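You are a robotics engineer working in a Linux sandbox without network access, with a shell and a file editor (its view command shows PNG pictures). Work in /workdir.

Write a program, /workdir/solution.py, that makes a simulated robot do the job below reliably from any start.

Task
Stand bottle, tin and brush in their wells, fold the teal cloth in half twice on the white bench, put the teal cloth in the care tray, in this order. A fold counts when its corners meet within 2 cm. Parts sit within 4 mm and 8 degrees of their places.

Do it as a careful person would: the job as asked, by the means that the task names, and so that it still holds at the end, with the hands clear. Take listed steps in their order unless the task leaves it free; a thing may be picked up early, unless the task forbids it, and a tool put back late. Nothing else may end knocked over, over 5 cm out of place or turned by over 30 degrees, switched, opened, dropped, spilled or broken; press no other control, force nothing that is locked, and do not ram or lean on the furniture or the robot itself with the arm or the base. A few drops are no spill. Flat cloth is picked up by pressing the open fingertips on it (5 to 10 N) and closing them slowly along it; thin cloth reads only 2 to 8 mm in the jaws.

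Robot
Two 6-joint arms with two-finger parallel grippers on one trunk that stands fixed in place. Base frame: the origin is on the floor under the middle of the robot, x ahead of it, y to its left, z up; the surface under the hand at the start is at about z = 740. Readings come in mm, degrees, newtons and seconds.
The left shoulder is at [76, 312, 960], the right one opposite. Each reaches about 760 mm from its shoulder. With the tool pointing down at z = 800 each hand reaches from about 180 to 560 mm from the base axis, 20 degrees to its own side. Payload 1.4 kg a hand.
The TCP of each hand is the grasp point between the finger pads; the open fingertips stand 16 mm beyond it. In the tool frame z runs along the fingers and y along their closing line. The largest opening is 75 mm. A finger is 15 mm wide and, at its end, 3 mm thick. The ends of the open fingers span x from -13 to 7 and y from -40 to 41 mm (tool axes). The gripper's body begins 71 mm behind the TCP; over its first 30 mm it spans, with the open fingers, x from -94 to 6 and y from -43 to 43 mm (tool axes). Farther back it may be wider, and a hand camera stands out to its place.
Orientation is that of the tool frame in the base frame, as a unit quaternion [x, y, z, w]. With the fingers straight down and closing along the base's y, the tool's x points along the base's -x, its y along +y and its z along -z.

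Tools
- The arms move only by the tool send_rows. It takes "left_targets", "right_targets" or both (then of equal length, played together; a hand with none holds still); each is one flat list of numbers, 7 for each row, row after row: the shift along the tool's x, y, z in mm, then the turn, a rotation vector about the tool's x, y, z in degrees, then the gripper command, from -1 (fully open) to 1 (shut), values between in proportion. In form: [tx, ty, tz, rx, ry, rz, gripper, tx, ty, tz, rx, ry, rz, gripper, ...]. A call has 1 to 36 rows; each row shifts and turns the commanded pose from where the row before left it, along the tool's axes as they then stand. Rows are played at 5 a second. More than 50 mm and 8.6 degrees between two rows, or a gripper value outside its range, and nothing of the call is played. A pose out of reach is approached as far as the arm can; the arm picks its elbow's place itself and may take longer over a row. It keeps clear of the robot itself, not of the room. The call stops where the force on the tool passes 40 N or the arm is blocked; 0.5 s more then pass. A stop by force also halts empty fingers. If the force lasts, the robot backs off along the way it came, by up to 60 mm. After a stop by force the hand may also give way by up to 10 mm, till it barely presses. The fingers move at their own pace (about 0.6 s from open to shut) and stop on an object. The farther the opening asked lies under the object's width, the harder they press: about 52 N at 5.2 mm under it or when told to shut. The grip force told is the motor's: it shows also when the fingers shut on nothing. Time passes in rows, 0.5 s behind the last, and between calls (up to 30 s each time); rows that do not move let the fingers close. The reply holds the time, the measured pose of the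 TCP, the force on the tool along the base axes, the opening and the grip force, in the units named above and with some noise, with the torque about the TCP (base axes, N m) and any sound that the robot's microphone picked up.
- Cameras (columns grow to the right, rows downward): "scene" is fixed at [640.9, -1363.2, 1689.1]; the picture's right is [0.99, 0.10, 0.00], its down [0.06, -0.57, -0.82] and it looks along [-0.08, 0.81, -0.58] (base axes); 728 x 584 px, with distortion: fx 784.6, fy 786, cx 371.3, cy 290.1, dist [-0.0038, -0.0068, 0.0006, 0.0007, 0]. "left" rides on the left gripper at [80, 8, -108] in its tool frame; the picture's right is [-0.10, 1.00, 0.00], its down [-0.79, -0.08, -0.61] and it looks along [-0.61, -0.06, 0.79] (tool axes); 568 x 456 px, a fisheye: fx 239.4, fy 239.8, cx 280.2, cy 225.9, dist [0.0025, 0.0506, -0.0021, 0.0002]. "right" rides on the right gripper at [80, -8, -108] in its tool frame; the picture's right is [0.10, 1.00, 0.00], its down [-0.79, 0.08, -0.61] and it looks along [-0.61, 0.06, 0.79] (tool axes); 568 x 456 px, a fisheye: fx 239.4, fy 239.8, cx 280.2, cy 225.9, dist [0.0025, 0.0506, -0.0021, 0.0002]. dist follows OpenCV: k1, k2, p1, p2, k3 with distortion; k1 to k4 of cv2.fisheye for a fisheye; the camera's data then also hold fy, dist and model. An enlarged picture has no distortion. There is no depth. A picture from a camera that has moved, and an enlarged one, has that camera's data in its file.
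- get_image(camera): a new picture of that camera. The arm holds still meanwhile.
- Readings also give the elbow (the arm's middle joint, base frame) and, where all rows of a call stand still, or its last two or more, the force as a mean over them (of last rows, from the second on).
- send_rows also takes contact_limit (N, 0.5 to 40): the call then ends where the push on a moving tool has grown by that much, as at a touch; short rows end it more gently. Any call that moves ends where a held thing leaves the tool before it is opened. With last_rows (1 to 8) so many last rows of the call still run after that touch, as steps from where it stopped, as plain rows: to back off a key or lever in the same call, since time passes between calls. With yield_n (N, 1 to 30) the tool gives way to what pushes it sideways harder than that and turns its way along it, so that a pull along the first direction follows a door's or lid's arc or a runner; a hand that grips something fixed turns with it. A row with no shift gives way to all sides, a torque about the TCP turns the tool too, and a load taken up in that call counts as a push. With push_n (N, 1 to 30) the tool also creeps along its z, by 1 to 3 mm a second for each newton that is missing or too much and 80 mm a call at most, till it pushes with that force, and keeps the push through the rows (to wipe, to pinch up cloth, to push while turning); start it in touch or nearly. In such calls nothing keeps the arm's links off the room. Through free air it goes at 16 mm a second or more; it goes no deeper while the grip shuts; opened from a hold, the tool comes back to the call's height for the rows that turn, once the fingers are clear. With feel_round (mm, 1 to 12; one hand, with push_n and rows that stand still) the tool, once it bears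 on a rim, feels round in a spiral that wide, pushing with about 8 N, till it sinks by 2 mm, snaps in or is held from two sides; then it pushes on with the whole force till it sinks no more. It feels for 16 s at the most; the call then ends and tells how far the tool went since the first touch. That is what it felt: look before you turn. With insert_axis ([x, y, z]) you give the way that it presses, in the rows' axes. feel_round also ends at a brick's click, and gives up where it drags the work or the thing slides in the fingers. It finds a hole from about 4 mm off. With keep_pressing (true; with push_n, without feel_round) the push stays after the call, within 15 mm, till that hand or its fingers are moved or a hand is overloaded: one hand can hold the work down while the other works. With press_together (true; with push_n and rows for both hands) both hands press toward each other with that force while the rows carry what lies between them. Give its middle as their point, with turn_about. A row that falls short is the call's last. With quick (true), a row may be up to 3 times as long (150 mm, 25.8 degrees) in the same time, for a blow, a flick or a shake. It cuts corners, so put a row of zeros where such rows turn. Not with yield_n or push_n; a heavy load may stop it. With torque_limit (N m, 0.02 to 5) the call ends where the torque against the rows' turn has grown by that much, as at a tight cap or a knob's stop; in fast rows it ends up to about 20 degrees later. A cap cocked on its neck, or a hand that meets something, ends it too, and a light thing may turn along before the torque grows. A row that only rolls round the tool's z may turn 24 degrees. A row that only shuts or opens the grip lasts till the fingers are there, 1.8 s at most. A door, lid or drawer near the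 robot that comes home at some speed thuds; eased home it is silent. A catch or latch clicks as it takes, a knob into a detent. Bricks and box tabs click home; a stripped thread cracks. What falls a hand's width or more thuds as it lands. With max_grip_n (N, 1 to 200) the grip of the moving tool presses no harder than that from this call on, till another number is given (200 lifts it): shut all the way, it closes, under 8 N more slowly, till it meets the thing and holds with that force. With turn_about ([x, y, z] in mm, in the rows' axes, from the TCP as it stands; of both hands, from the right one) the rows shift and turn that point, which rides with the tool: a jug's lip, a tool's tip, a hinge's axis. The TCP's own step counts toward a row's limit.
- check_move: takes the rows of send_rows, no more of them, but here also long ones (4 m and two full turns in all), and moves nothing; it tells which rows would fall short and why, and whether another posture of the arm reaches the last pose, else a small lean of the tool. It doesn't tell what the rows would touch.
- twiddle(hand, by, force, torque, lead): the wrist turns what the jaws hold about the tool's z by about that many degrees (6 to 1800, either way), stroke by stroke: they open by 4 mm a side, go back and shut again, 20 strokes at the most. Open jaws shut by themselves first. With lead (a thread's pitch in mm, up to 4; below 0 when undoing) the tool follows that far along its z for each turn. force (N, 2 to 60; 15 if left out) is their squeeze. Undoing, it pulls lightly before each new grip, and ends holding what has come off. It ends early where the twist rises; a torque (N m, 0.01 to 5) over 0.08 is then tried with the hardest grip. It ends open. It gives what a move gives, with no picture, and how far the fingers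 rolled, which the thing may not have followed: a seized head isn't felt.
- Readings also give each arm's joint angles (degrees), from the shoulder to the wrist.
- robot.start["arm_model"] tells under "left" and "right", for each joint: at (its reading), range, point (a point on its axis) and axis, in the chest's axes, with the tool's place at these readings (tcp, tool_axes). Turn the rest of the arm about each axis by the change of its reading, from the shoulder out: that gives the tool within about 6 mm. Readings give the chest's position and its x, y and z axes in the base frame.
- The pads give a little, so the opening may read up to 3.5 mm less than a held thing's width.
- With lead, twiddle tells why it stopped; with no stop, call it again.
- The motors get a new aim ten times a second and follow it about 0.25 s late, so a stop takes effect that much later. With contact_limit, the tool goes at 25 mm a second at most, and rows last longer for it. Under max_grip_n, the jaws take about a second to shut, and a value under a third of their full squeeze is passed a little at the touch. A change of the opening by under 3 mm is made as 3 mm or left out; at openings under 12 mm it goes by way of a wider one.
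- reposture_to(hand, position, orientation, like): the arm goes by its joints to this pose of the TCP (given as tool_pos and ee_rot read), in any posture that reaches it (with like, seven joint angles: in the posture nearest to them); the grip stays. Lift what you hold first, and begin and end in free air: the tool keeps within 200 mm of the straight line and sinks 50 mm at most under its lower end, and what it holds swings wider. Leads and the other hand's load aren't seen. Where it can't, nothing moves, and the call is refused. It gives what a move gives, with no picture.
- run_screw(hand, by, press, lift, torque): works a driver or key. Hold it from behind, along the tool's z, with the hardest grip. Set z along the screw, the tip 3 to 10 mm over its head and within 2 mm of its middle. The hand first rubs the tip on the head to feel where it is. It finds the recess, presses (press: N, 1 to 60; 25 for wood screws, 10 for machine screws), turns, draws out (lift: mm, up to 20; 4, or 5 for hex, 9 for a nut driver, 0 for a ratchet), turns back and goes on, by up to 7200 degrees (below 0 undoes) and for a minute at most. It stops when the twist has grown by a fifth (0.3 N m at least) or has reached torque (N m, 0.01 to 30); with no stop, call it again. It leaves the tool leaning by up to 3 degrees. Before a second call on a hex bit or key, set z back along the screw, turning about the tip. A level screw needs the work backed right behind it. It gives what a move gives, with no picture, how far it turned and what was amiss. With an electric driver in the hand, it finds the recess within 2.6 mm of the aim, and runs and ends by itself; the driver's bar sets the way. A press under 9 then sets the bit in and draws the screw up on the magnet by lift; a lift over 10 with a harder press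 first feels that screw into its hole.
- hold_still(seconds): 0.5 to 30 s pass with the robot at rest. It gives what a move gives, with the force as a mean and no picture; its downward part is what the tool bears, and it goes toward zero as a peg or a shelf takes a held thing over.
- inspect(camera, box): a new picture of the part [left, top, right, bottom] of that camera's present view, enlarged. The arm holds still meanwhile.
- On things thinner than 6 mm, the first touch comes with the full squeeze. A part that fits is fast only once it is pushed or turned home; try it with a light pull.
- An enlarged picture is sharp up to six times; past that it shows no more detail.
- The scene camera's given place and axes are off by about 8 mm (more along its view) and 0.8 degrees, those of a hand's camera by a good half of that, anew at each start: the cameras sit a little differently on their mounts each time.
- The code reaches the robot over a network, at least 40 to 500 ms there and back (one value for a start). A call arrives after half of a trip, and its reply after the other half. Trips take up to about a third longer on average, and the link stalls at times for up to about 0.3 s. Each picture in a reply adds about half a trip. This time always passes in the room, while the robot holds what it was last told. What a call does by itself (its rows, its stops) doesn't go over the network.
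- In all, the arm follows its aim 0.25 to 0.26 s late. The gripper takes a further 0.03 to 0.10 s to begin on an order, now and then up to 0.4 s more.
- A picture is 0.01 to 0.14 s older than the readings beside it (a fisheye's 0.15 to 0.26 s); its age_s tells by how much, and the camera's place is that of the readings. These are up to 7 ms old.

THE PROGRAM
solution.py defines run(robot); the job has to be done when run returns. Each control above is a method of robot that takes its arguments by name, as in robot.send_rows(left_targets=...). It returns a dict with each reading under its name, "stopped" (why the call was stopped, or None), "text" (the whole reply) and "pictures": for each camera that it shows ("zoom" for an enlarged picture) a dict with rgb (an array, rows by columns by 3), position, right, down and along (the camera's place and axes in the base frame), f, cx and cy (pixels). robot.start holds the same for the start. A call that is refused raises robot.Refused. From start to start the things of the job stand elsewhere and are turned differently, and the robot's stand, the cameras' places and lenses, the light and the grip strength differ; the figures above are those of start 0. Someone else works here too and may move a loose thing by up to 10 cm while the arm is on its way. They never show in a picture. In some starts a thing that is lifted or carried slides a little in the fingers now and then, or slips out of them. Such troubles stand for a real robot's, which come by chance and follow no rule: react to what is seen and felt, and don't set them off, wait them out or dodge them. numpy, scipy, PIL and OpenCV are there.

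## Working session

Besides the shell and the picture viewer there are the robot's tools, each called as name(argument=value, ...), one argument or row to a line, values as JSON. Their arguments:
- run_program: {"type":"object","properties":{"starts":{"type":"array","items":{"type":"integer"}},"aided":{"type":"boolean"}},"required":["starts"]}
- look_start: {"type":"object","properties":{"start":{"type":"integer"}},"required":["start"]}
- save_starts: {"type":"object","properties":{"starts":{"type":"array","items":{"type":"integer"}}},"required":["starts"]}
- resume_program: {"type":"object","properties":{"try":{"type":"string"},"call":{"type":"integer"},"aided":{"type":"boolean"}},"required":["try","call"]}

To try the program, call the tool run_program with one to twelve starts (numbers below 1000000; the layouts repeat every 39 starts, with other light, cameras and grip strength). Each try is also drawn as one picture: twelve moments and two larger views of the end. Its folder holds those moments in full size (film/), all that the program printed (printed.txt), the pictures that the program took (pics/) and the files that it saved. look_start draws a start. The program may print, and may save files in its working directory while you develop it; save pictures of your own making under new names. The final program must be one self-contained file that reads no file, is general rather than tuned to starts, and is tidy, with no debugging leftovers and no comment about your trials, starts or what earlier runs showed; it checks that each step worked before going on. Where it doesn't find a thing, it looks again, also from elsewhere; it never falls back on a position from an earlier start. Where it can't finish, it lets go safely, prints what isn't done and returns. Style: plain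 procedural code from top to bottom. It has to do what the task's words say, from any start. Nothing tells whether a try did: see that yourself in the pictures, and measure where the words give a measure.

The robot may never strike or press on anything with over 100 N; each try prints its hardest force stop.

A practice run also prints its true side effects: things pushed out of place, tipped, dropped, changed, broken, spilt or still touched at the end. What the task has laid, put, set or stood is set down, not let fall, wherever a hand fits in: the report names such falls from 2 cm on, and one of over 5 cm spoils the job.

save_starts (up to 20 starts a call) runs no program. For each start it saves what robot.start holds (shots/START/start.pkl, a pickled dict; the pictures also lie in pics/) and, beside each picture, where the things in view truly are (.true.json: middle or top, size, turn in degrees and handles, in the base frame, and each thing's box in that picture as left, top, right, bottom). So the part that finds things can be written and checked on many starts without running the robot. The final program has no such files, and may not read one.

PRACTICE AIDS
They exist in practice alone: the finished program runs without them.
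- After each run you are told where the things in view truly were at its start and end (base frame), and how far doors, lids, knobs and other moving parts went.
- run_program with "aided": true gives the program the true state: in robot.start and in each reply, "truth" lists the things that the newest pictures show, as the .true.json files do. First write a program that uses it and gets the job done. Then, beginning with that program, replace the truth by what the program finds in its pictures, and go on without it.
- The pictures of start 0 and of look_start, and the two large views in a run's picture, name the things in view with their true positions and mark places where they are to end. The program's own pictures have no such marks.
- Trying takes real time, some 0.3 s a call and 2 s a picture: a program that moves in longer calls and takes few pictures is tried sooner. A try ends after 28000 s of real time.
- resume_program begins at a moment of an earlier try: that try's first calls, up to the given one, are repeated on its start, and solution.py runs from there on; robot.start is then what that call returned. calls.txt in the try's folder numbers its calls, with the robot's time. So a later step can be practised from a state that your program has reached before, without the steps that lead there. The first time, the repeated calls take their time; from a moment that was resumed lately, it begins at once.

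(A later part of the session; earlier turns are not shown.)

```bash
cd /workdir && cat src/c_see.py src/g_run.py src/y_dev.py
```

```text
# ---------------------------------------------------------------- cameras and edges

def axes_of(cam):
    return np.array([cam['right'], cam['down'], cam['along']])


def placed(cam, position, axes):
    return {**cam, 'position': position, 'right': axes[0], 'down': axes[1], 'along': axes[2]}


def moved(cam, x):
    """The camera shifted by x[:3] and turned by x[3:6]."""
    return placed(cam, cam['position'] + x[:3], axes_of(cam) @ rotv(x[3:6]).T)


def project(cam, points):
    d = (np.asarray(points, float) - cam['position']) @ axes_of(cam).T
    if cam.get('model') == 'fisheye':
        rho = np.maximum(norm(d[..., :2]), 1e-9)
        t = np.arctan2(rho, d[..., 2])
        xy = d[..., :2] * (t * np.polyval([*cam['dist'][::-1], 1], t * t) / rho)[..., None]
    else:
        xy = d[..., :2] / np.maximum(d[..., 2:], 1.0)
        if cam.get('dist') is not None:
            k1, k2, p1, p2, k3 = cam['dist']
            x, y = np.clip(xy[..., 0], -1, 1), np.clip(xy[..., 1], -1, 1)
            r2 = x * x + y * y
            g = r2 * (k1 + r2 * (k2 + r2 * k3))
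            xy = xy + np.stack([x * g + 2 * p1 * x * y + p2 * (r2 + 2 * x * x), y * g + p1 * (r2 + 2 * y * y) + 2 * p2 * x * y], -1)
    return xy * [cam['f'], cam.get('fy', cam['f'])] + [cam['cx'], cam['cy']]


def rays(cam, uv):
    xy = (np.asarray(uv, float) - [cam['cx'], cam['cy']]) / [cam['f'], cam.get('fy', cam['f'])]
    if cam.get('model') == 'fisheye':
        rho = np.maximum(norm(xy), 1e-9)
        t = rho
        for _ in range(12):
            t = (t + rho / np.polyval([*cam['dist'][::-1], 1], t * t)) / 2
        d = np.concatenate([xy * (np.sin(t) / rho)[..., None], np.cos(t)[..., None]], -1)
    else:
        if cam.get('dist') is not None:
            xy = cv2.undistortPoints(xy.reshape(-1, 1, 2), np.eye(3), np.asarray(cam['dist'], float)).reshape(xy.shape)
        d = np.concatenate([xy, np.ones_like(xy[..., :1])], -1)
    return unit(d @ axes_of(cam))


def on_level(cam, uv, z):
    d = rays(cam, uv)
    return cam['position'] + d * ((z - cam['position'][2]) / np.minimum(d[..., 2:], -0.02))


def in_view(cam, uv, margin=4):
    h, w = cam['rgb'].shape[:2]
    ok = (uv[..., 0] > margin) & (uv[..., 0] < w - 1 - margin) & (uv[..., 1] > margin) & (uv[..., 1] < h - 1 - margin)
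    return ok & (norm(uv - [cam['cx'], cam['cy']]) < 272) if cam.get('model') == 'fisheye' else ok


def sample(image, uv):
    uv = np.asarray(uv, np.float32)
    flat = uv.ndim == 2
    uv = uv[:, None] if flat else uv
    out = cv2.remap(image, uv[..., 0].copy(), uv[..., 1].copy(), cv2.INTER_LINEAR)
    return out[:, 0] if flat else out


def level_grid(centre, half, res):
    """Points on the level of centre; columns run along x and rows along y."""
    gx, gy = np.meshgrid(np.arange(-half[0], half[0] + res / 2, res), np.arange(-half[1], half[1] + res / 2, res))
    return np.stack([gx, gy, 0 * gx], -1) + centre


def white_of(cam):
    """The colour of the bench in a picture."""
    if 'white' not in cam:
        some = cv2.GaussianBlur(cam['rgb'], (0, 0), 0.8)[::4, ::4].reshape(-1, 3).astype(np.float32)
        pale = some[some.min(1) > 0.68 * some.max(1)]
        pale = pale if len(pale) > 50 else some
        light = pale.sum(1)
        cam['white'] = np.maximum(np.median(pale[(light >= np.percentile(light, 85)) & (light <= np.percentile(light, 98))], 0), 1)
    return cam['white']


def colours(cam):
    """The picture with the white of the bench scaled to one."""
    if 'colours' not in cam:
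        cam['colours'] = cv2.GaussianBlur(cam['rgb'].astype(np.float32), (0, 0), 0.8) / white_of(cam)
    return cam['colours']


def tealness(c):
    r, g, b = c[..., 0], c[..., 1], c[..., 2]
    return np.minimum(g - r, 2 * (g - b) + 0.4 * g) / (g + 0.1)


def steepest(cam, image, uv, n, reach, either=False):
    """Looks from pixels along their normals for the steepest rise of image. Gives the pixels found and the rises."""
    steps = np.arange(-reach - 3, reach + 3.1, 0.5)
    rise = 2 * gaussian_filter1d(sample(image, uv[:, None] + steps[None, :, None] * n[:, None]), 2, axis=1, order=1)
    rise = np.abs(rise) if either else rise
    k, i = np.argmax(rise[:, 6:-6], 1) + 6, np.arange(len(uv))
    a, b, c = rise[i, k - 1], rise[i, k], rise[i, k + 1]
    hits = uv + (steps[k] + 0.25 * np.clip((a - c) / np.minimum(a - 2 * b + c, -1e-9), -1, 1))[:, None] * n
    return hits, b * (in_view(cam, hits) & (b >= a) & (b >= c))


def edge_search(cam, image, points, tangents, inward, reach):
    """Looks across a model's edges for the steepest rise of image inward. Gives pixels, their normals and the rises."""
    uv = project(cam, points)
    t = unit(project(cam, points + tangents) - uv)
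    n = np.stack([-t[:, 1], t[:, 0]], -1)
    n *= np.where(np.sum((project(cam, points + inward) - uv) * n, 1) < 0, -1, 1)[:, None]
    hits, rise = steepest(cam, image, uv, n, reach)
    return hits, n, rise


def rounded_box(hx, hy, r, step):
    """Points round a level rectangle with round corners, and their inward normals."""
    points, inward = [], []
    for k, (sx, sy) in enumerate([(1, 1), (-1, 1), (-1, -1), (1, -1)]):
        centre = np.array([sx * (hx - r), sy * (hy - r), 0.0])
        for a in np.linspace(0, 90, max(2, int(1.6 * r / step)), endpoint=False):
            points.append(centre + r * along(90 * k + a))
            inward.append(-along(90 * k + a))
        for s in np.arange(0, 2 * ((hy if k % 2 else hx) - r), step):
            points.append(centre + r * along(90 * k + 90) + s * along(90 * k + 180))
            inward.append(-along(90 * k + 90))
    return np.array(points), np.array(inward)


def as_mounted(side, cam, pose, errors):
    """The hand's camera where it truly is, from where it is told to be with the hand reading pose."""
    p, R = true_pose(side, pose, errors)
    turn = R @ pose[1].T
    return placed(cam, p + turn @ (cam['position'] - pose[0]) + R @ errors[10:13], axes_of(cam) @ (rotv(R @ errors[13:16]) @ turn).T)


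def picture(robot, name, box=None):
    """A new picture of a camera, or of a part of its view, with the camera where it truly is."""
    if box is None:
        told = note(robot.get_image(camera=name))['pictures'][name]
    else:
        told = note(robot.inspect(camera=name, box=box))['pictures']['zoom']
    told = {k: np.asarray(v, float) if k in ('position', 'right', 'down', 'along') else v for k, v in told.items()}
    if name == 'scene':
        cam = moved(told, S.get('scene_error', np.zeros(6)))
    else:
        cam = as_mounted(name, told, reading(name), S['errors'][name])
        cam.update(side=name, reading=reading(name), hand=where(name), opening=width(name))
    cam['told'] = {k: v for k, v in told.items() if k != 'rgb'}
    if box is None:
        S[name + '_view'] = cam
    elif name != 'scene':
        cam['white'] = white_of(S[name + '_view'])
    log_picture(name, cam)  #DEV
    return cam


def close_up(robot, name, points):
    """An enlarged picture that takes in these points."""
    cam = S[name + '_view']
    if name != 'scene':
        cam = as_mounted(name, cam['told'], cam['reading'], S['errors'][name])
        p, R = true_pose(name, S[name + '_view']['reading'])
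        points = (np.asarray(points) - where(name)[0]) @ where(name)[1] @ R.T + p
    h, w = S[name + '_view']['rgb'].shape[:2]
    uv = project(cam, points)
    low = np.clip(uv.min(0) - 4, 0, [w - 41, h - 41])
    high = np.clip(uv.max(0) + 4, low + 40, [w - 1, h - 1])
    return picture(robot, name, [int(low[0]), int(low[1]), int(high[0]), int(high[1])])


def around(centre, half, height=0.0):
    return np.array([[sx * half, sy * half, z] for sx in (-1, 1) for sy in (-1, 1) for z in (0, height)]) + centre


# ---------------------------------------------------------------- the job

STEPS = ['stand the bottle in its well', 'stand the tin in its well', 'stand the brush in its well',
         'fold the cloth in half', 'fold it in half again', 'put it in the tray']


def do_job(robot):
    """Does the steps in their order as far as they work, and strikes those that did from the list."""
    if not get_bearings(robot):
        return
    for name in WELLS:
        find_thing(robot, name)
    for name in WELLS:
        if not stand_in_well(robot, name):
            return
        log('DONE', name, S['last']['t'])  #DEV
        del S['to do'][0]
    log_cloth('surveyed')  #DEV
    del S['to do'][:fold_and_stow(robot)]


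def let_go(robot):
    """Lowers whatever the hands still hold till it bears on something, opens them and takes them out of the way."""
    for side in SIDES:
        if squeeze(side) > 15 and width(side) > 0.5:
            take_up([side])
            nudge(robot, {side: min(BENCH + 8 - fingertips(side)[2], -1.0) * UP}, contact_limit=15)
            set_grip(robot, [side], 75, 2)
            move(robot, {side: leaned(side, backed(where(side), 70), 0.0, 12)}, step=12)
    park(robot, SIDES)


def run(robot):
    begin(robot)
    S['to do'] = list(STEPS)
    try:
        do_job(robot)
    except robot.Refused as refusal:
        print('A call was refused:', refusal)
    let_go(robot)
    print('Not done: ' + '; '.join(S['to do']) if S['to do'] else 'The job is done.')


# ---- dev helpers
import time, pickle
DEV = {'log': open('log.txt', 'w'), 'pics': [], 'snaps': [], 't0': time.time()}
np.set_printoptions(suppress=True, precision=1, linewidth=200)


def log(*a):
    print(*a, file=DEV['log'], flush=True)


def say(*a):
    print(*a); log(*a)


def note(reply):
    if 'left_tool_pos' in reply:
        S['last'] = reply
    if 'truth' in reply:
        DEV['truth'] = reply['truth']
    DEV['calls'] = DEV.get('calls', -1) + 1
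    return reply


def log_play(paths, options):
    r = S['last']
    for s in paths:
        p, R = reading(s)
        log(f"  #{DEV['calls']} t{r['t']} {s[0]} n{len(paths[s])} p{where(s)[0]} d{p - S['aim'][s][0]} dR{vec_of(R @ S['aim'][s][1].T)} F{force(s)} w{width(s)} g{r[s + '_grasp_force']}", options or '', r['stopped'] or '')
    extra = [l for l in r['text'].split('\n') if not l.startswith(('left_', 'right_', 'chest', 't:', 'right joints', 'left joints', 'stopped'))]
    extra = [l for l in extra if not l.startswith('stops so far')]
    if extra: log('     TEXT', extra)


def log_picture(name, cam):
    DEV['pics'].append((DEV['calls'], name, {k: v for k, v in cam.items() if k != 'rgb'}, {t['name'] + ('_top' if 'top' in t else ''): t for t in DEV.get('truth', [])}))
    log(f"  #{DEV['calls']} picture {name}", 'zoom' if 'model' not in cam else '')


def log_learn(cam, righted, seen):
    side = cam['side']
    if seen:
        log('  learn', side, 'before', seen[0] - cam['position'], vec_of(seen[1].T @ axes_of(cam)), 'after', seen[0] - righted['position'], vec_of(seen[1].T @ axes_of(righted)), 'tips', len(S['tips'][side]), S['errors'][side])
    else:
        log('  learn', side, 'nothing')


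def truth(name, key='centre'):
    for t in DEV.get('truth', []):
        if name in t['name'] and key in t:
            return t


def snap(robot, centre, half):
    DEV['snaps'].append(close_up(robot, 'scene', around(np.array(centre, float), half))['rgb'])


def hand_snap(robot, side):
    DEV['snaps'].append(picture(robot, side)['rgb'])


def tip_snap(robot, side):
    DEV['snaps'].append(picture(robot, side, [184, 130, 384, 290])['rgb'])


def sheet(cols=5, w=340, name='sheet.png'):
    ims = []
    for i in DEV['snaps']:
        k = min(w / i.shape[1], w * .8 / i.shape[0]); im = np.zeros((int(w * .8), w, 3), np.uint8)
        j = cv2.resize(i[:, :, ::-1], (int(i.shape[1] * k), int(i.shape[0] * k)), interpolation=cv2.INTER_AREA)
        im[:j.shape[0], :j.shape[1]] = j[:im.shape[0], :im.shape[1]]; cv2.putText(im, str(len(ims)), (4, 18), 0, .6, (0, 0, 255), 2); ims.append(im)
    while len(ims) % cols: ims.append(ims[0] * 0)
    if ims: cv2.imwrite(name, np.vstack([np.hstack(ims[i:i + cols]) for i in range(0, len(ims), cols)]))


def true_corners(tag='', out=None):
    t = truth('cloth')
    if not t: return None
    c = np.array(t['own_corners'])
    (out or log)(tag, 'CLOTH', c.astype(int).tolist(), 'top', t['top_z'], 'open', t['lies_open'], 'd03 %.0f d12 %.0f d01 %.0f d23 %.0f d02 %.0f d13 %.0f' % tuple(norm(c[i] - c[j]) for i, j in ((0, 3), (1, 2), (0, 1), (2, 3), (0, 2), (1, 3))))
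    return c


def plain_state():
    return {k: v for k, v in S.items() if k not in ('last', 'cloth_view')}


def finish_dev():
    sheet()
    pickle.dump({'pics': DEV['pics'], 'S': plain_state()}, open('dev.pkl', 'wb'))
    log('real time', time.time() - DEV['t0'])


NAMES = {'bottle': 'polish bottle', 'tin': 'wax tin', 'brush': 'upholstery brush'}


def log_fit(kind, name, pose, agree, change=None):
    t = truth(NAMES[name]) if kind != 'well' else None
    mid = pose[0] + pose[1][:, 2] * BLOCKS[name][-1][4] / 2
    DEV['pics'][-1][2]['tag'] = (kind, name, pose)
    log('  FIT', kind, name, np.round(agree, 2).tolist(), 'foot', pose[0], 'tilt', np.degrees(pose[1][:2, 2]), '' if change is None else f'change {change[0]} {vec_of(change[1])}',
        '' if not t else f"true {t['centre']} tilt {t['tilt']} err {mid - t['centre']}")


def log_cloth(tag, *more):
    t = truth('cloth')
    cams = [m for m in more if isinstance(m, dict) and 'rgb' in m]
    more = [m for m in more if not (isinstance(m, dict) and 'rgb' in m)]
    if cams: DEV['snaps'].append(cams[0]['rgb'])
    if tag == 'measured': more += [S['corners'][:, :2].astype(int).tolist(), side_lengths(S['corners'])]
    log(tag, *more)
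    if t:
        c = np.array(t['own_corners'], float)
        if 'T' not in DEV:
            m = S['corners'][:, :2]; a = c[:, :2] - c[:, :2].mean(0); b = m - m.mean(0)
            ang = np.degrees(np.arctan2(np.sum(a[:, 0] * b[:, 1] - a[:, 1] * b[:, 0]), np.sum(a * b)))
            DEV['T'] = (rotv([0, 0, ang]), at(c.mean(0), 0), at(m.mean(0), 0))
        R, a, b = DEV['T']; c = (c - a) @ R.T + b
        log('   TRUE', np.round(c).astype(int).tolist(), 'top', t['top_z'], 'open', t['lies_open'], 'd03 %.0f d12 %.0f d01 %.0f d23 %.0f d02 %.0f d13 %.0f' % tuple(norm(c[i] - c[j]) for i, j in ((0, 3), (1, 2), (0, 1), (2, 3), (0, 2), (1, 3))))


def dev_grips(robot, sides):
    for s in sides:
        DEV['snaps'].append(picture(robot, s, [150, 110, 410, 320])['rgb'])


def dev_top(robot, side, middle, yaw):
    set_grip(robot, [side], 75)
    carry(robot, {side: [(at(middle, BENCH + 110) - 10 * along(yaw), yaw)]})
    wait(robot, [side])
    cam = picture(robot, side)
    grid = level_grid(np.zeros(3), (130, 130), 0.8)[::-1, ::-1].transpose(1, 0, 2) @ rotv([0, 0, yaw]).T + at(middle, BENCH + 8) - 26 * along(yaw + 90)
    im = sample(cam['rgb'], project(cam, grid)).copy()
    im[::25, ::25] = 255, 0, 0
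    DEV['snaps'].append(im)


def dev_rel(robot, tag, centre=None, half=150):
    t = truth('cloth')
    snap(robot, centre if centre is not None else np.array(t['centre'], float), half)
    t = truth('cloth')
    if t:
        c = np.array(t['own_corners'], float)
        say(tag, 'c3', c[3].astype(int).tolist(), str((c[:3] - c[3]).astype(int).tolist()).replace(', ', ','), 'max %.0f' % norm(c[:, None] - c[None]).max())


def resumed(robot):
    import os, re
    n = int(re.search(r'start(\d+)', os.getcwd()).group(1))
    begin(robot)
    S.update(SAVED[n])
    for camera in ('scene', *SIDES): picture(robot, camera)
    DEV['T'] = (np.eye(3), np.zeros(3), np.zeros(3))
    return n
```

```bash
cd /workdir && cat src/e_plan.py src/e_things.py
```

```text
# ---------------------------------------------------------------- planning round the things on the bench

# Each thing as upright blocks with round corners: half length, half width, corner radius, bottom and top.
BLOCKS = {'bottle': [(20, 20, 20, 0, 92), (12, 12, 12, 92, 114)], 'tin': [(24, 24, 24, 0, 32)], 'brush': [(40, 15.5, 4, 0, 36)]}
THICKNESS = {'bottle': 40.0, 'tin': 48.0, 'brush': 31.0}
TIP_HEIGHTS = {'bottle': (50.0, 62.0), 'tin': (19.5,), 'brush': (20.0,)}
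BACK_OFF = {'bottle': 72.0, 'tin': 45.0, 'brush': 45.0}
SAFE = BENCH + 175.0
WRIST_MOTOR = np.array([[ahead, across, down] for ahead in (42, 67, 92) for across in (-29, 0, 29) for down in (29, 0)], float)


def outside(points, pose, block):
    """How far points lie outside a block that stands at pose."""
    hx, hy, r, bottom, top = block
    p = (points - pose[0]) @ pose[1]
    q = np.abs(p[..., :2]) - [hx - r, hy - r]
    d = np.stack([norm(np.maximum(q, 0)) + np.minimum(q.max(-1), 0) - r, np.maximum(bottom - p[..., 2], p[..., 2] - top)], -1)
    return norm(np.maximum(d, 0)) + np.minimum(d.max(-1), 0)


def hand_points(side, opening):
    """Points on the fingers and in the camera's view of them, and points on the rest of the hand, in the tool frame."""
    key = (side, round(opening))
    if key not in S.setdefault('clouds', {}):
        fingers = [np.linspace(f[a], f[b], 5) for f in finger_points(opening)
                   for a, b in ((0, 4), (1, 5), (2, 6), (3, 7), (4, 8), (5, 9), (6, 10), (7, 11), (9, 11), (5, 11))]
        body = [[x, y, z] for x in np.linspace(-94, 7, 7) for y in np.linspace(-44, 44, 7) for z in (-62, -82, -101)]
        motor = [[-44 + 32 * np.cos(a), 32 * np.sin(a), z] for a in np.arange(0, 6.2, 0.785) for z in (-120, -145, -170, -195)]
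        camera = [[x, 8 * SIGN[side] + y, z] for x in (20, 45, 62, 80, 98) for y in (-20, 0, 20) for z in (-128, -110, -92 if x > 50 else -105)]
        view = [np.linspace([80, 0, -108], [10, y, 10], 7) for y in (-12, 12)]
        S['clouds'][key] = np.concatenate(fingers + view), np.array(body + motor + camera)
    return S['clouds'][key]


def thing_points(name):
    return np.concatenate([rounded_box(hx, hy, r, 10.0)[0] + z * UP for hx, hy, r, bottom, top in BLOCKS[name]
                           for z in np.linspace(bottom, top, 2 + int((top - bottom) / 20))])


def points_at(name, pose):
    return thing_points(name) @ pose[1].T + pose[0]


def tray_gap(points, height=24.0):
    return outside(points, standing(at(S['tray'], BENCH), S['tray'][2]), (*TRAY_HALF, 12, 0, height)).min()


def free_space(points, spare=(), tray=True):
    """How far points keep off the things and the tray."""
    gaps = [outside(points, pose, block).min() for name, pose in S['things'].items() if name not in spare for block in BLOCKS[name]]
    return min(gaps + [tray_gap(points) if tray else 99.0])


def wrist_points(side, pose):
    """Points on the motor that stands out ahead of the hand's pivot."""
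    wrist, pivot = links(side, joints_for(side, *pose)[0])[2:]
    down, across = unit(pivot - wrist), along(heading(pivot - arm_base(side)) + 90)
    return pivot + WRIST_MOTOR @ [np.cross(down, across), across, down]


def clearance(side, pose, opening, target=None):
    """How far the hand keeps off everything; its fingers may be at the target and low over bench and tray."""
    fingers, rest = (points @ pose[1].T + pose[0] for points in hand_points(side, opening))
    rest = np.r_[rest, wrist_points(side, pose)]
    return min(free_space(fingers, [target], tray=False), free_space(rest), rest[:, 2].min() - BENCH)


def backed(pose, by):
    return pose[0] - by * pose[1][:, 2], pose[1]


def raised(pose, by):
    return pose[0] + by * UP, pose[1]


def within(pose, other):
    """The other pose as seen from pose."""
    return (other[0] - pose[0]) @ pose[1], pose[1].T @ other[1]


def onto(pose, local):
    return pose[0] + pose[1] @ local[0], pose[1] @ local[1]


def hand_for(place, held):
    """The pose of the hand that puts the held thing at place."""
    R = place[1] @ held[1].T
    return place[0] - R @ held[0], R


def standing(p, yaw=0.0):
    return np.asarray(p, float), rotv([0, 0, yaw])


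def upright(place):
    return place[1][2, 2] > 0.7


def middle_of(name, place):
    return place[0] + place[1][:, 2] * BLOCKS[name][-1][4] / 2


def grip_on(name, place, yaw, pitch, height):
    """The hand's pose with the lowest corners of its fingers at this height on a standing thing, or low on one that lies."""
    R = tool(yaw, pitch)
    drop = max(-(R @ [6, 0, 16])[2], -(R @ [-9, 0, 16])[2])
    tips = place[0] + place[1][:, 2] * height - (0 if upright(place) else THICKNESS[name] / 2 - 9) * UP
    return tips + drop * UP - at(R @ [0, 0, 9], 0), R


def worth(side, name, pose, opening, lift):
    """How good a pose at a thing is, with its ways in and out; below zero it will not do."""
    other_hand = arm_base(SIDES[side == 'left']) + [225, 0, 0]
    room = min(room_at(side, pose), room_at(side, raised(pose, lift)), norm((pose[0] - other_hand)[:2]) - 200)
    if room < 0:
        return room - 50
    ways = [backed(pose, BACK_OFF[name] * k) for k in (0, 0.5, 1)]
    room = min(room, room_at(side, ways[-1]))
    gap = min(clearance(side, way, opening, name) for way in ways)
    spin = abs(joints_for(side, *pose)[0][5])
    return min(room, gap - 3, 0) * 10 + min(room, 14) * 0.7 + min(gap, 16) - 0.025 * spin if min(room, gap - 3) >= 0 else min(room, gap - 3)


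def long_axis(name, place):
    """The level axis across which a thing has to be gripped, or None."""
    return place[1][:, 2] if not upright(place) else place[1][:, 0] if name == 'brush' else None


def yaws_for(side, name, place):
    if long_axis(name, place) is None:
        return heading(place[0] - arm_base(side)) + np.arange(-105.0, 106.0, 15.0)
    return heading(long_axis(name, place)) + np.array([0, 180.0])


def places_for(side, name, goal, held):
    """The poses in which the held thing may be set at goal, with the hand's for each."""
    if name == 'brush' and goal[1] is not None:
        radial = along(heading(goal[0] - arm_base(side)) + 90)
        turns = [rotv(-radial * lean) @ rotv([0, 0, turn]) @ goal[1] for turn in (0, 180) for lean in (0, 2, 4, 6, 9, 12, 16, 20, 24)]
        places = [(goal[0] + np.abs(R[2, :2]) @ [36, 13] * UP, R) for R in turns]
    else:
        places = [standing(goal[0], yaw) for yaw in range(0, 360, 10)]
    return [(place, hand_for(place, held)) for place in places]


def best_place(side, name, goal, held, lift):
    """The best of those poses: its worth, the thing's and the hand's."""
    rated = []
    for place, pose in places_for(side, name, goal, held):
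        value, lean = worth(side, name, pose, THICKNESS[name] + 14, lift), np.degrees(np.arccos(min(place[1][2, 2], 1.0)))
        if side == 'left' and name == 'brush' and value >= 0:
            value = min(value, max(worth('right', name, grip_on(name, place, yaw, 5, 20), 57, 15) for yaw in yaws_for('right', name, place)))
        rated.append((value if value < 0 else max(value - 1.5 * lean, 0.1 - lean / 300), place, pose))
    return max(rated, key=lambda r: r[0])


def best_grip(side, name, goals, lift):
    """The grip on a thing that best serves to set it at one of the goals: its worth, the hand's pose and that goal."""
    place, best = S['things'][name], (-np.inf, None, None)
    for height in TIP_HEIGHTS[name]:
        for pitch in sorted(range(-30, 71, 5), key=lambda a: abs(a - 15)):
            cost = 0.06 * abs(pitch - 15) + 0.6 * max(pitch - 45, 0) + 0.2 * (height - TIP_HEIGHTS[name][0])
            grips = [grip_on(name, place, yaw, pitch, height) for yaw in yaws_for(side, name, place)]
            grips = [g for g in grips if all(s != side or row_count(g, missed, 25.0, 18.0) > 1 for s, missed in S['missed'][-4:])]
            value, grip = max(((worth(side, name, g, THICKNESS[name] + 26, 18), g) for g in grips), key=lambda r: r[0], default=(-np.inf, None))
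            for goal in goals:
                if value - cost * (value > 0) <= best[0]:
                    break
                both = min(value, best_place(side, name, goal, within(grip, place), lift)[0])
                both = both if both < 0 else max(both - cost, 0.0)
                if both > best[0]:
                    best = both, grip, goal
    return best


def handover_spots():
    """Places well inside the cloth that lie about as near to one arm as to the other."""
    outline = S['corners'][:, :2].astype(np.float32)
    grid = [p for p in level_grid(S['corners'].mean(0), (180, 180), 15.0).reshape(-1, 3)
            if cv2.pointPolygonTest(outline, tuple(p[:2]), True) > 55 and free_space(p[None] + 10 * UP) > 70]
    return [(min(grid, key=lambda p: sum((norm((p - arm_base(s))[:2]) - r) ** 2 for s, r in zip(SIDES, radii))), None)
            for radii in ((450, 430), (540, 430))] if grid else []


def way_gap(side, poses, opening, name=None, held=None):
    """The least clearance and the least room of the joints along straight lines through poses."""
    gap = room = 99.0
    for a, b in zip(poses, poses[1:]):
        for pose in straight(a, b, int(row_count(a, b, 15.0, 8.0)) + 1):
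            gap, room = min(gap, clearance(side, pose, opening, name)), min(room, room_at(side, pose))
            if held is not None:
                points = points_at(name, onto(pose, held))
                gap = min(gap, free_space(points, [name]), points[:, 2].min() - BENCH)
    return gap, room


def carry_way(side, name, held, start, end, sag):
    """The lowest free way for a held thing between two poses of the hand, raised by the sag of the loaded arm."""
    across = np.cross(UP, unit(at(end[0] - start[0], 0)))
    best = (-np.inf, None)
    shapes = [(rise, bow, late) for rise in (0, 20, 40, 70, 110) for bow in (0, -50, 50, -100, 100, -150, 150) for late in ((5, 3, 1, 0) if rise == 0 else (0,))]
    for rise, bow, late in sorted(shapes, key=lambda w: w[0] + 0.15 * abs(w[1]) - w[2]):
        low = min(start[0][2], end[0][2])
        level = max(low + rise, end[0][2])
        way = [(at(start[0], max(start[0][2], low + rise)), start[1])]
        for k, (p, R) in enumerate(straight(start, end, 8), 1):
            z = way[0][0][2] + (level - way[0][0][2]) * np.clip((k - late) / 2, 0, 1)
            way.append((at(p + across * bow * np.sin(np.pi * k / 8), z), R))
        way = [leaned(side, raised(pose, sag), 1.0, 24) for pose in way + [end]]
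        gap = way_gap(side, [raised(pose, -sag) for pose in way], THICKNESS[name], name, held)[0]
        room = min(room_at(side, pose) for pose in way)
        value = min(gap - min(9.0, way_gap(side, [end, end], THICKNESS[name], name, held)[0] - 1), room)
        if value > best[0]:
            best = value, way
        if value >= 0:
            break
    return best[1]


def over(side, pose):
    """The pose at a height where nothing is in the way, drawn toward the arm's base as far as its reach asks."""
    if pose[0][2] >= SAFE:
        return pose
    home = unit(at(arm_base(side) - pose[0], 0)) * np.sign(norm((arm_base(side) - pose[0])[:2]) - 330)
    for back in range(0, 120, 10):
        high = leaned(side, (at(pose[0] + home * back, SAFE), pose[1]), 4.0, 14)
        if room_at(side, high) >= 4:
            break
    return high


def go_to(robot, goals):
    """Takes empty hands to poses, over the things where the straight way is not free. An idle arm that is near turns aside."""
    ways = {}
    for s, pose in goals.items():
        other = SIDES[s == 'left']
        if other not in goals and norm((where(other)[0] - pose[0])[:2]) < 280:
            aside = 40 * SIGN[other]
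            travel(robot, {other: [over(other, where(other)), (at(arm_base(other) + 190 * along(aside), 1000.0), tool(aside, 8))]})
        here = true_pose(s, S['aim'][s])
        gap, room = way_gap(s, [here, pose], width(s)) if row_count(here, pose, 130.0, 50.0) < 1 else (0, 0)
        ways[s] = [pose] if gap > 8 and room > 0 else [over(s, here), over(s, pose), pose]
    return travel(robot, ways)


# ---------------------------------------------------------------- bottle, tin, brush and their wells in pictures

def lathe(profile):
    return np.array([r * along(a) + z * UP for r, z in profile for a in range(0, 360, 6)])


def brush_back(hx=40.0, hy=15.4, bottom=16.3, top=36.0, r=5.3):
    ball = [np.cos(np.radians(e)) * along(a) + np.sin(np.radians(e)) * UP for a in range(0, 360, 15) for e in range(-90, 91, 15)]
    middles = [[sx * (hx - r), sy * (hy - r), z] for sx in (-1, 1) for sy in (-1, 1) for z in (bottom + r, top - r)]
    return (np.array(middles)[:, None] + r * np.array(ball)).reshape(-1, 3)


def share(c, i, j):
    return (c[..., i] - c[..., j]) / (c[..., i] + c[..., j] + 0.06)


def lid_shade(c):
    return np.sqrt(np.maximum(share(c, 0, 1), 0.0) + 0.03)


def wood_shade(c):
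    return np.maximum(share(c, 0, 2), 0.0)


def cap_shade(c):
    return 0.5 * share(c, 1, 0) - 0.6 * np.sqrt(c[..., 2])


def body_shade(c):
    return np.sqrt(c[..., 0])


# The parts of each thing that stand out: their points, what rises toward their inside, and up to which height their outline shows.
PARTS = {'bottle': [(lathe([(11.8, 96.1), (11.8, 112.7), (10.5, 114.0)]), cap_shade, 200),
                    (lathe([(19.3, 0.0), (20.3, 1.0), (20.3, 72.0)]), body_shade, 71)],
         'tin': [(lathe([(22.0, 32.0)]), lid_shade, 200), (lathe([(23.2, 0.7), (23.2, 20.0)]), body_shade, 19)],
         'brush': [(brush_back(), wood_shade, 200)]}


def is_green(c):
    return (share(c, 1, 0) > 0.1) & (share(c, 1, 2) > 0.0)


def is_pale(c):
    return (np.abs(share(c, 0, 1)) < 0.09) & (np.abs(share(c, 1, 2)) < 0.09) & (c[..., 1] > 0.4)


def is_red(c):
    return (share(c, 0, 1) > 0.1) & (share(c, 0, 1) > 1.6 * share(c, 1, 2))


def is_wood(c):
    return (share(c, 1, 2) > 0.09) & (share(c, 0, 1) > 0.05) & (share(c, 0, 1) < 1.6 * share(c, 1, 2))


def is_plain(c):
    return share(c, 0, 2) < 0.1


def hoops(rings, hx=0.0, hy=0.0):
    """Points and normals on rings (radius, height, slope of the normal) round a level rectangle."""
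    points, normals = [], []
    for r, z, slope in rings:
        ring, inward = rounded_box(hx + r, hy + r, r, max(r / 2.5, hx / 4))
        points.append(ring + z * UP)
        normals.append(np.sin(np.radians(slope)) * UP - np.cos(np.radians(slope)) * inward)
    return np.concatenate(points), np.concatenate(normals)


# The patches of colour on and round each thing: points, normals, colour, and the share of them that has it.
PATCHES = {'bottle': [(*hoops([(7, 114, 90), (11.8, 100, 0), (11.8, 109, 0)]), is_green, 1.0),
                      (*hoops([(19, 79, 25), (16.5, 85, 35)]), is_pale, 1.0),
                      (*hoops([(20.3, 65, 0)]), is_green, 0.4), (*hoops([(20, 6, 0), (20, 20, 0)]), is_pale, 0.9)],
           'tin': [(*hoops([(11, 32, 90), (19, 32, 90)]), is_red, 1.0), (*hoops([(32, 32, 90)]), is_plain, 0.8)],
           'brush': [(*hoops([(2, 36, 90), (9, 36, 90), (15, 22, 0), (15, 30, 0)], 25), is_wood, 1.0),
                     (*hoops([(42, 30, 90)], 25), is_plain, 0.8)]}


def rests(name, toppled):
    """The ways in which a thing may rest: its foot from the point under its middle, and its axes."""
    if not toppled:
        return [standing(np.zeros(3), yaw) for yaw in (range(0, 180, 10) if name == 'brush' else [0])]
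    turns = [rotv([0, 0, yaw]) @ rotv([90, 0, 0]) for yaw in range(0, 360, 10)]
    return [(THICKNESS[name] / 2 * UP - R[:, 2] * BLOCKS[name][-1][4] / 2, R) for R in turns]


def spot_thing(cam, name, places, toppled=False):
    """The pose at one of these places that best explains the colours of a picture, and how well (0 to 1)."""
    masks = [test(colours(cam)).astype(np.float32) for _, _, test, _ in PATCHES[name]]
    hidden = hand_mask(cam) if 'hand' in cam else np.zeros(masks[0].shape, np.uint8)
    best = None, 0.0
    for foot, R in rests(name, toppled):
        uv = project(cam, places + foot + R @ PATCHES[name][0][0].mean(0))
        keep = in_view(cam, uv)
        keep[keep] = masks[0][uv[keep, 1].astype(int), uv[keep, 0].astype(int)] > 0
        feet = places[keep][:30000] + foot
        score = np.ones(len(feet))
        for (points, normals, _, enough), mask in zip(PATCHES[name], masks):
            if len(feet):
                world = feet[:, None] + points @ R.T
                uv = project(cam, world)
                faced = np.sum(unit(cam['position'] - world) * (normals @ R.T), 2) > 0.25
                shown = faced & in_view(cam, uv) & (sample(hidden, uv) == 0)
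                part = ((sample(mask, uv) * shown).sum(1) + 0.5 * enough) / (0.6 * shown.sum(1) + 0.4 * faced.sum(1) + 0.5)
                score *= 0.97 * np.minimum(part / enough, 1.0) + 0.03 * part
                feet, score = feet[score > 0.25], score[score > 0.25]
        if len(feet) and score.max() > best[1]:
            peak = (score > score.max() - 0.02) & (norm(feet - feet[np.argmax(score)]) < 10)
            best = (feet[peak].mean(0), R), score.max()
    return best


def silhouette(cam, pose, points, count=90):
    """Points on the outline of a convex part, in its own frame, with their pixels and inward normals."""
    uv = project(cam, points @ pose[1].T + pose[0])
    hull = cv2.convexHull(uv.astype(np.float32), returnPoints=False)[:, 0]
    hull = np.r_[hull, hull[0]]
    run = np.r_[0, np.cumsum(norm(np.diff(uv[hull], axis=0)))]
    marks = np.linspace(0, run[-1], count, endpoint=False)
    local = np.stack([np.interp(marks, run, points[hull, i]) for i in range(3)], -1)
    uv = project(cam, local @ pose[1].T + pose[0])
    t = unit(np.roll(uv, -1, 0) - np.roll(uv, 1, 0))
    n = np.stack([-t[:, 1], t[:, 0]], -1)
    return local, uv, n * np.sign(np.sum((uv.mean(0) - uv) * n))


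def shifted(pose, x, axes, pivot):
    """The pose shifted by x[:3] and turned about pivot by x[3:], both along axes."""
    turn = rotv(axes @ x[3:])
    return pivot + turn @ (pose[0] - pivot) + axes @ x[:3], turn @ pose[1]


def fit_edges(cam, pose, edges, spread, axes, pivot, reaches):
    """Fits a pose to what edges finds. Gives it and the share of the edges in view that agree."""
    scale = cam['f'] / norm(pivot - cam['position'])
    x, agree = np.zeros(6), 0.0

    def misfit(x):
        p, R = shifted(pose, x, axes, pivot)
        return np.r_[np.sum((project(cam, local @ R.T + p) - hits) * n, 1) / blur, 2 * x / spread]
    for reach in reaches:
        local, hits, n, sought = edges(shifted(pose, x, axes, pivot), max(reach * scale, 1.5))
        if len(local) < 15:
            return pose, 0.0
        blur = max(0.5, reach * scale / 4)
        fit = least_squares(misfit, x, loss=robust(len(local)), x_scale=spread, max_nfev=20)
        x, agree = fit.x, np.sum(np.abs(fit.fun[:-6]) < 2) / sought
    return shifted(pose, x, axes, pivot), agree


def robust(count):
    """A loss that forgives outliers among the first residuals, but not among the rest."""
    def loss(z):
        out = np.array([np.log1p(z), 1 / (1 + z), -1 / (1 + z) ** 2])
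        out[:, count:] = z[count:], np.ones(len(z) - count), np.zeros(len(z) - count)
        return out
    return loss


def fit_thing(cam, name, pose, spread, axes=np.eye(3), pivot=None, reaches=(5, 3, 1.5, 0.8), sunk=-1.0):
    """Fits a thing's pose to its outline, of which what lies under sunk is hidden. Gives it and the share that agrees."""
    shades = [shade(colours(cam)) for _, shade, _ in PARTS[name]]

    def edges(pose, reach):
        found, sought = [], 0
        for (points, shade, top), image in zip(PARTS[name], shades):
            local, uv, n = silhouette(cam, pose, points)
            hits, rise = steepest(cam, image, uv, n, reach, either=shade is body_shade)
            shown = (local[:, 2] < top) & (local[:, 2] > sunk) & in_view(cam, uv) & ~behind_hand(cam, uv)
            ok = shown & (rise > 0.014)
            found.append((local[ok], hits[ok], n[ok]))
            sought += shown.sum()
        return (*(np.concatenate(column) for column in zip(*found)), max(sought, 45))
    pivot = pose[0] + 0.5 * BLOCKS[name][-1][4] * pose[1][:, 2] if pivot is None else pivot
    return fit_edges(cam, pose, edges, np.asarray(spread, float), axes, pivot, reaches)


def well_of(name):
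    """The pose of a thing that stands in its well."""
    return standing(in_tray(S['tray'], [*WELLS[name][:2], 4.0]), S['tray'][2] + 90)


def covers(cam, name, pose):
    """The part of a picture that a thing at pose covers."""
    mask = np.zeros(cam['rgb'].shape[:2], np.uint8)
    uv = project(cam, (thing_points(name) * [1.06, 1.06, 1.02] - 0.5 * UP) @ pose[1].T + pose[0])
    return cv2.fillConvexPoly(mask, cv2.convexHull(np.round(uv).astype(np.int32)), 1)


def rim_of(name):
    """Points on both edges of a well's rim, in the tray's frame, and the directions in which the rim lies from them."""
    x, y, z, hx, hy, r = WELLS[name]
    rim, inward = rounded_box(hx, hy, r, 2.5)
    return np.r_[rim, rim + (1.7 if name == 'brush' else 2.55) * inward] + [x, y, z], np.r_[inward, -inward]


def tray_ridges():
    """The same for all the light ridges of the tray."""
    wall, inward = rounded_box(TRAY_HALF[0] - 5, TRAY_HALF[1] - 5, 7.0, 2.5)
    divider = np.array([[77.5, y, 24.0] for y in np.arange(-104, 105, 2.5)])
    parts = [rim_of(name) for name in WELLS] + [(wall + 23.5 * UP, -inward), (divider, np.tile([-1.0, 0, 0], (len(divider), 1)))]
    return [np.concatenate(column) for column in zip(*parts)]


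def fit_well(cam, name, hidden, guess, span):
    """The pose of a well within span of guess, from the light ridge of its rim, and the share of the rim that agrees."""
    light = np.log(cv2.GaussianBlur(colours(cam).mean(2), (0, 0), 0.8) + 0.03)
    hidden, well = hidden | hand_mask(cam), well_of(name)

    def shows(uv):
        return in_view(cam, uv) & (sample(hidden, uv) == 0)
    points, toward = tray_ridges()
    near = (norm(points[:, :2] - WELLS[name][:2]) < 62) & shows(project(cam, in_tray(S['tray'], points)))
    if near.sum() < 30:
        return well, 0.0
    shifts = np.concatenate([level_grid(guess - well[0] + z * UP, (span, span), 0.6).reshape(-1, 1, 3) for z in (-2.0, 0.0, 2.0)])
    on, off = (project(cam, in_tray(S['tray'], points[near] + d * toward[near]) + shifts) for d in (0.9, -0.9))
    shown = shows(on) & shows(off)
    rises = np.tanh(3 * (sample(light, on) - sample(light, off))) * shown
    score, shifts = rises.sum(1) / (shown.sum(1) + 0.2 * near.sum()), shifts[:, 0]
    points, toward = rim_of(name)
    local, toward = (in_tray(S['tray'], points) - well[0]) @ well[1], toward @ rotv([0, 0, 90])

    def edges(pose, reach):
        points = local @ pose[1].T + pose[0]
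        hits, n, rise = edge_search(cam, light, points, np.cross(toward, UP) @ pose[1].T, toward @ pose[1].T, reach)
        shown = shows(project(cam, points))
        ok = shown & (rise > 0.008)
        return local[ok], hits[ok], n[ok], max(shown.sum(), 50)
    fits, sight_line = [], unit(well[0] - cam['position'])
    for _ in range(5 if span > 5 else 2):
        shift = shifts[np.argmax(score)]
        fits.append(fit_edges(cam, (well[0] + shift, well[1]), edges, np.array([4, 4, 3, 0.7, 0.7, 2.0]), np.eye(3),
                              well[0] + local.mean(0)[2] * UP, (1.5, 1.0, 0.6)))
        score[norm(np.cross(shifts - shift, sight_line)) < 2.2] = -np.inf
    return max(fits, key=lambda f: f[1])
```

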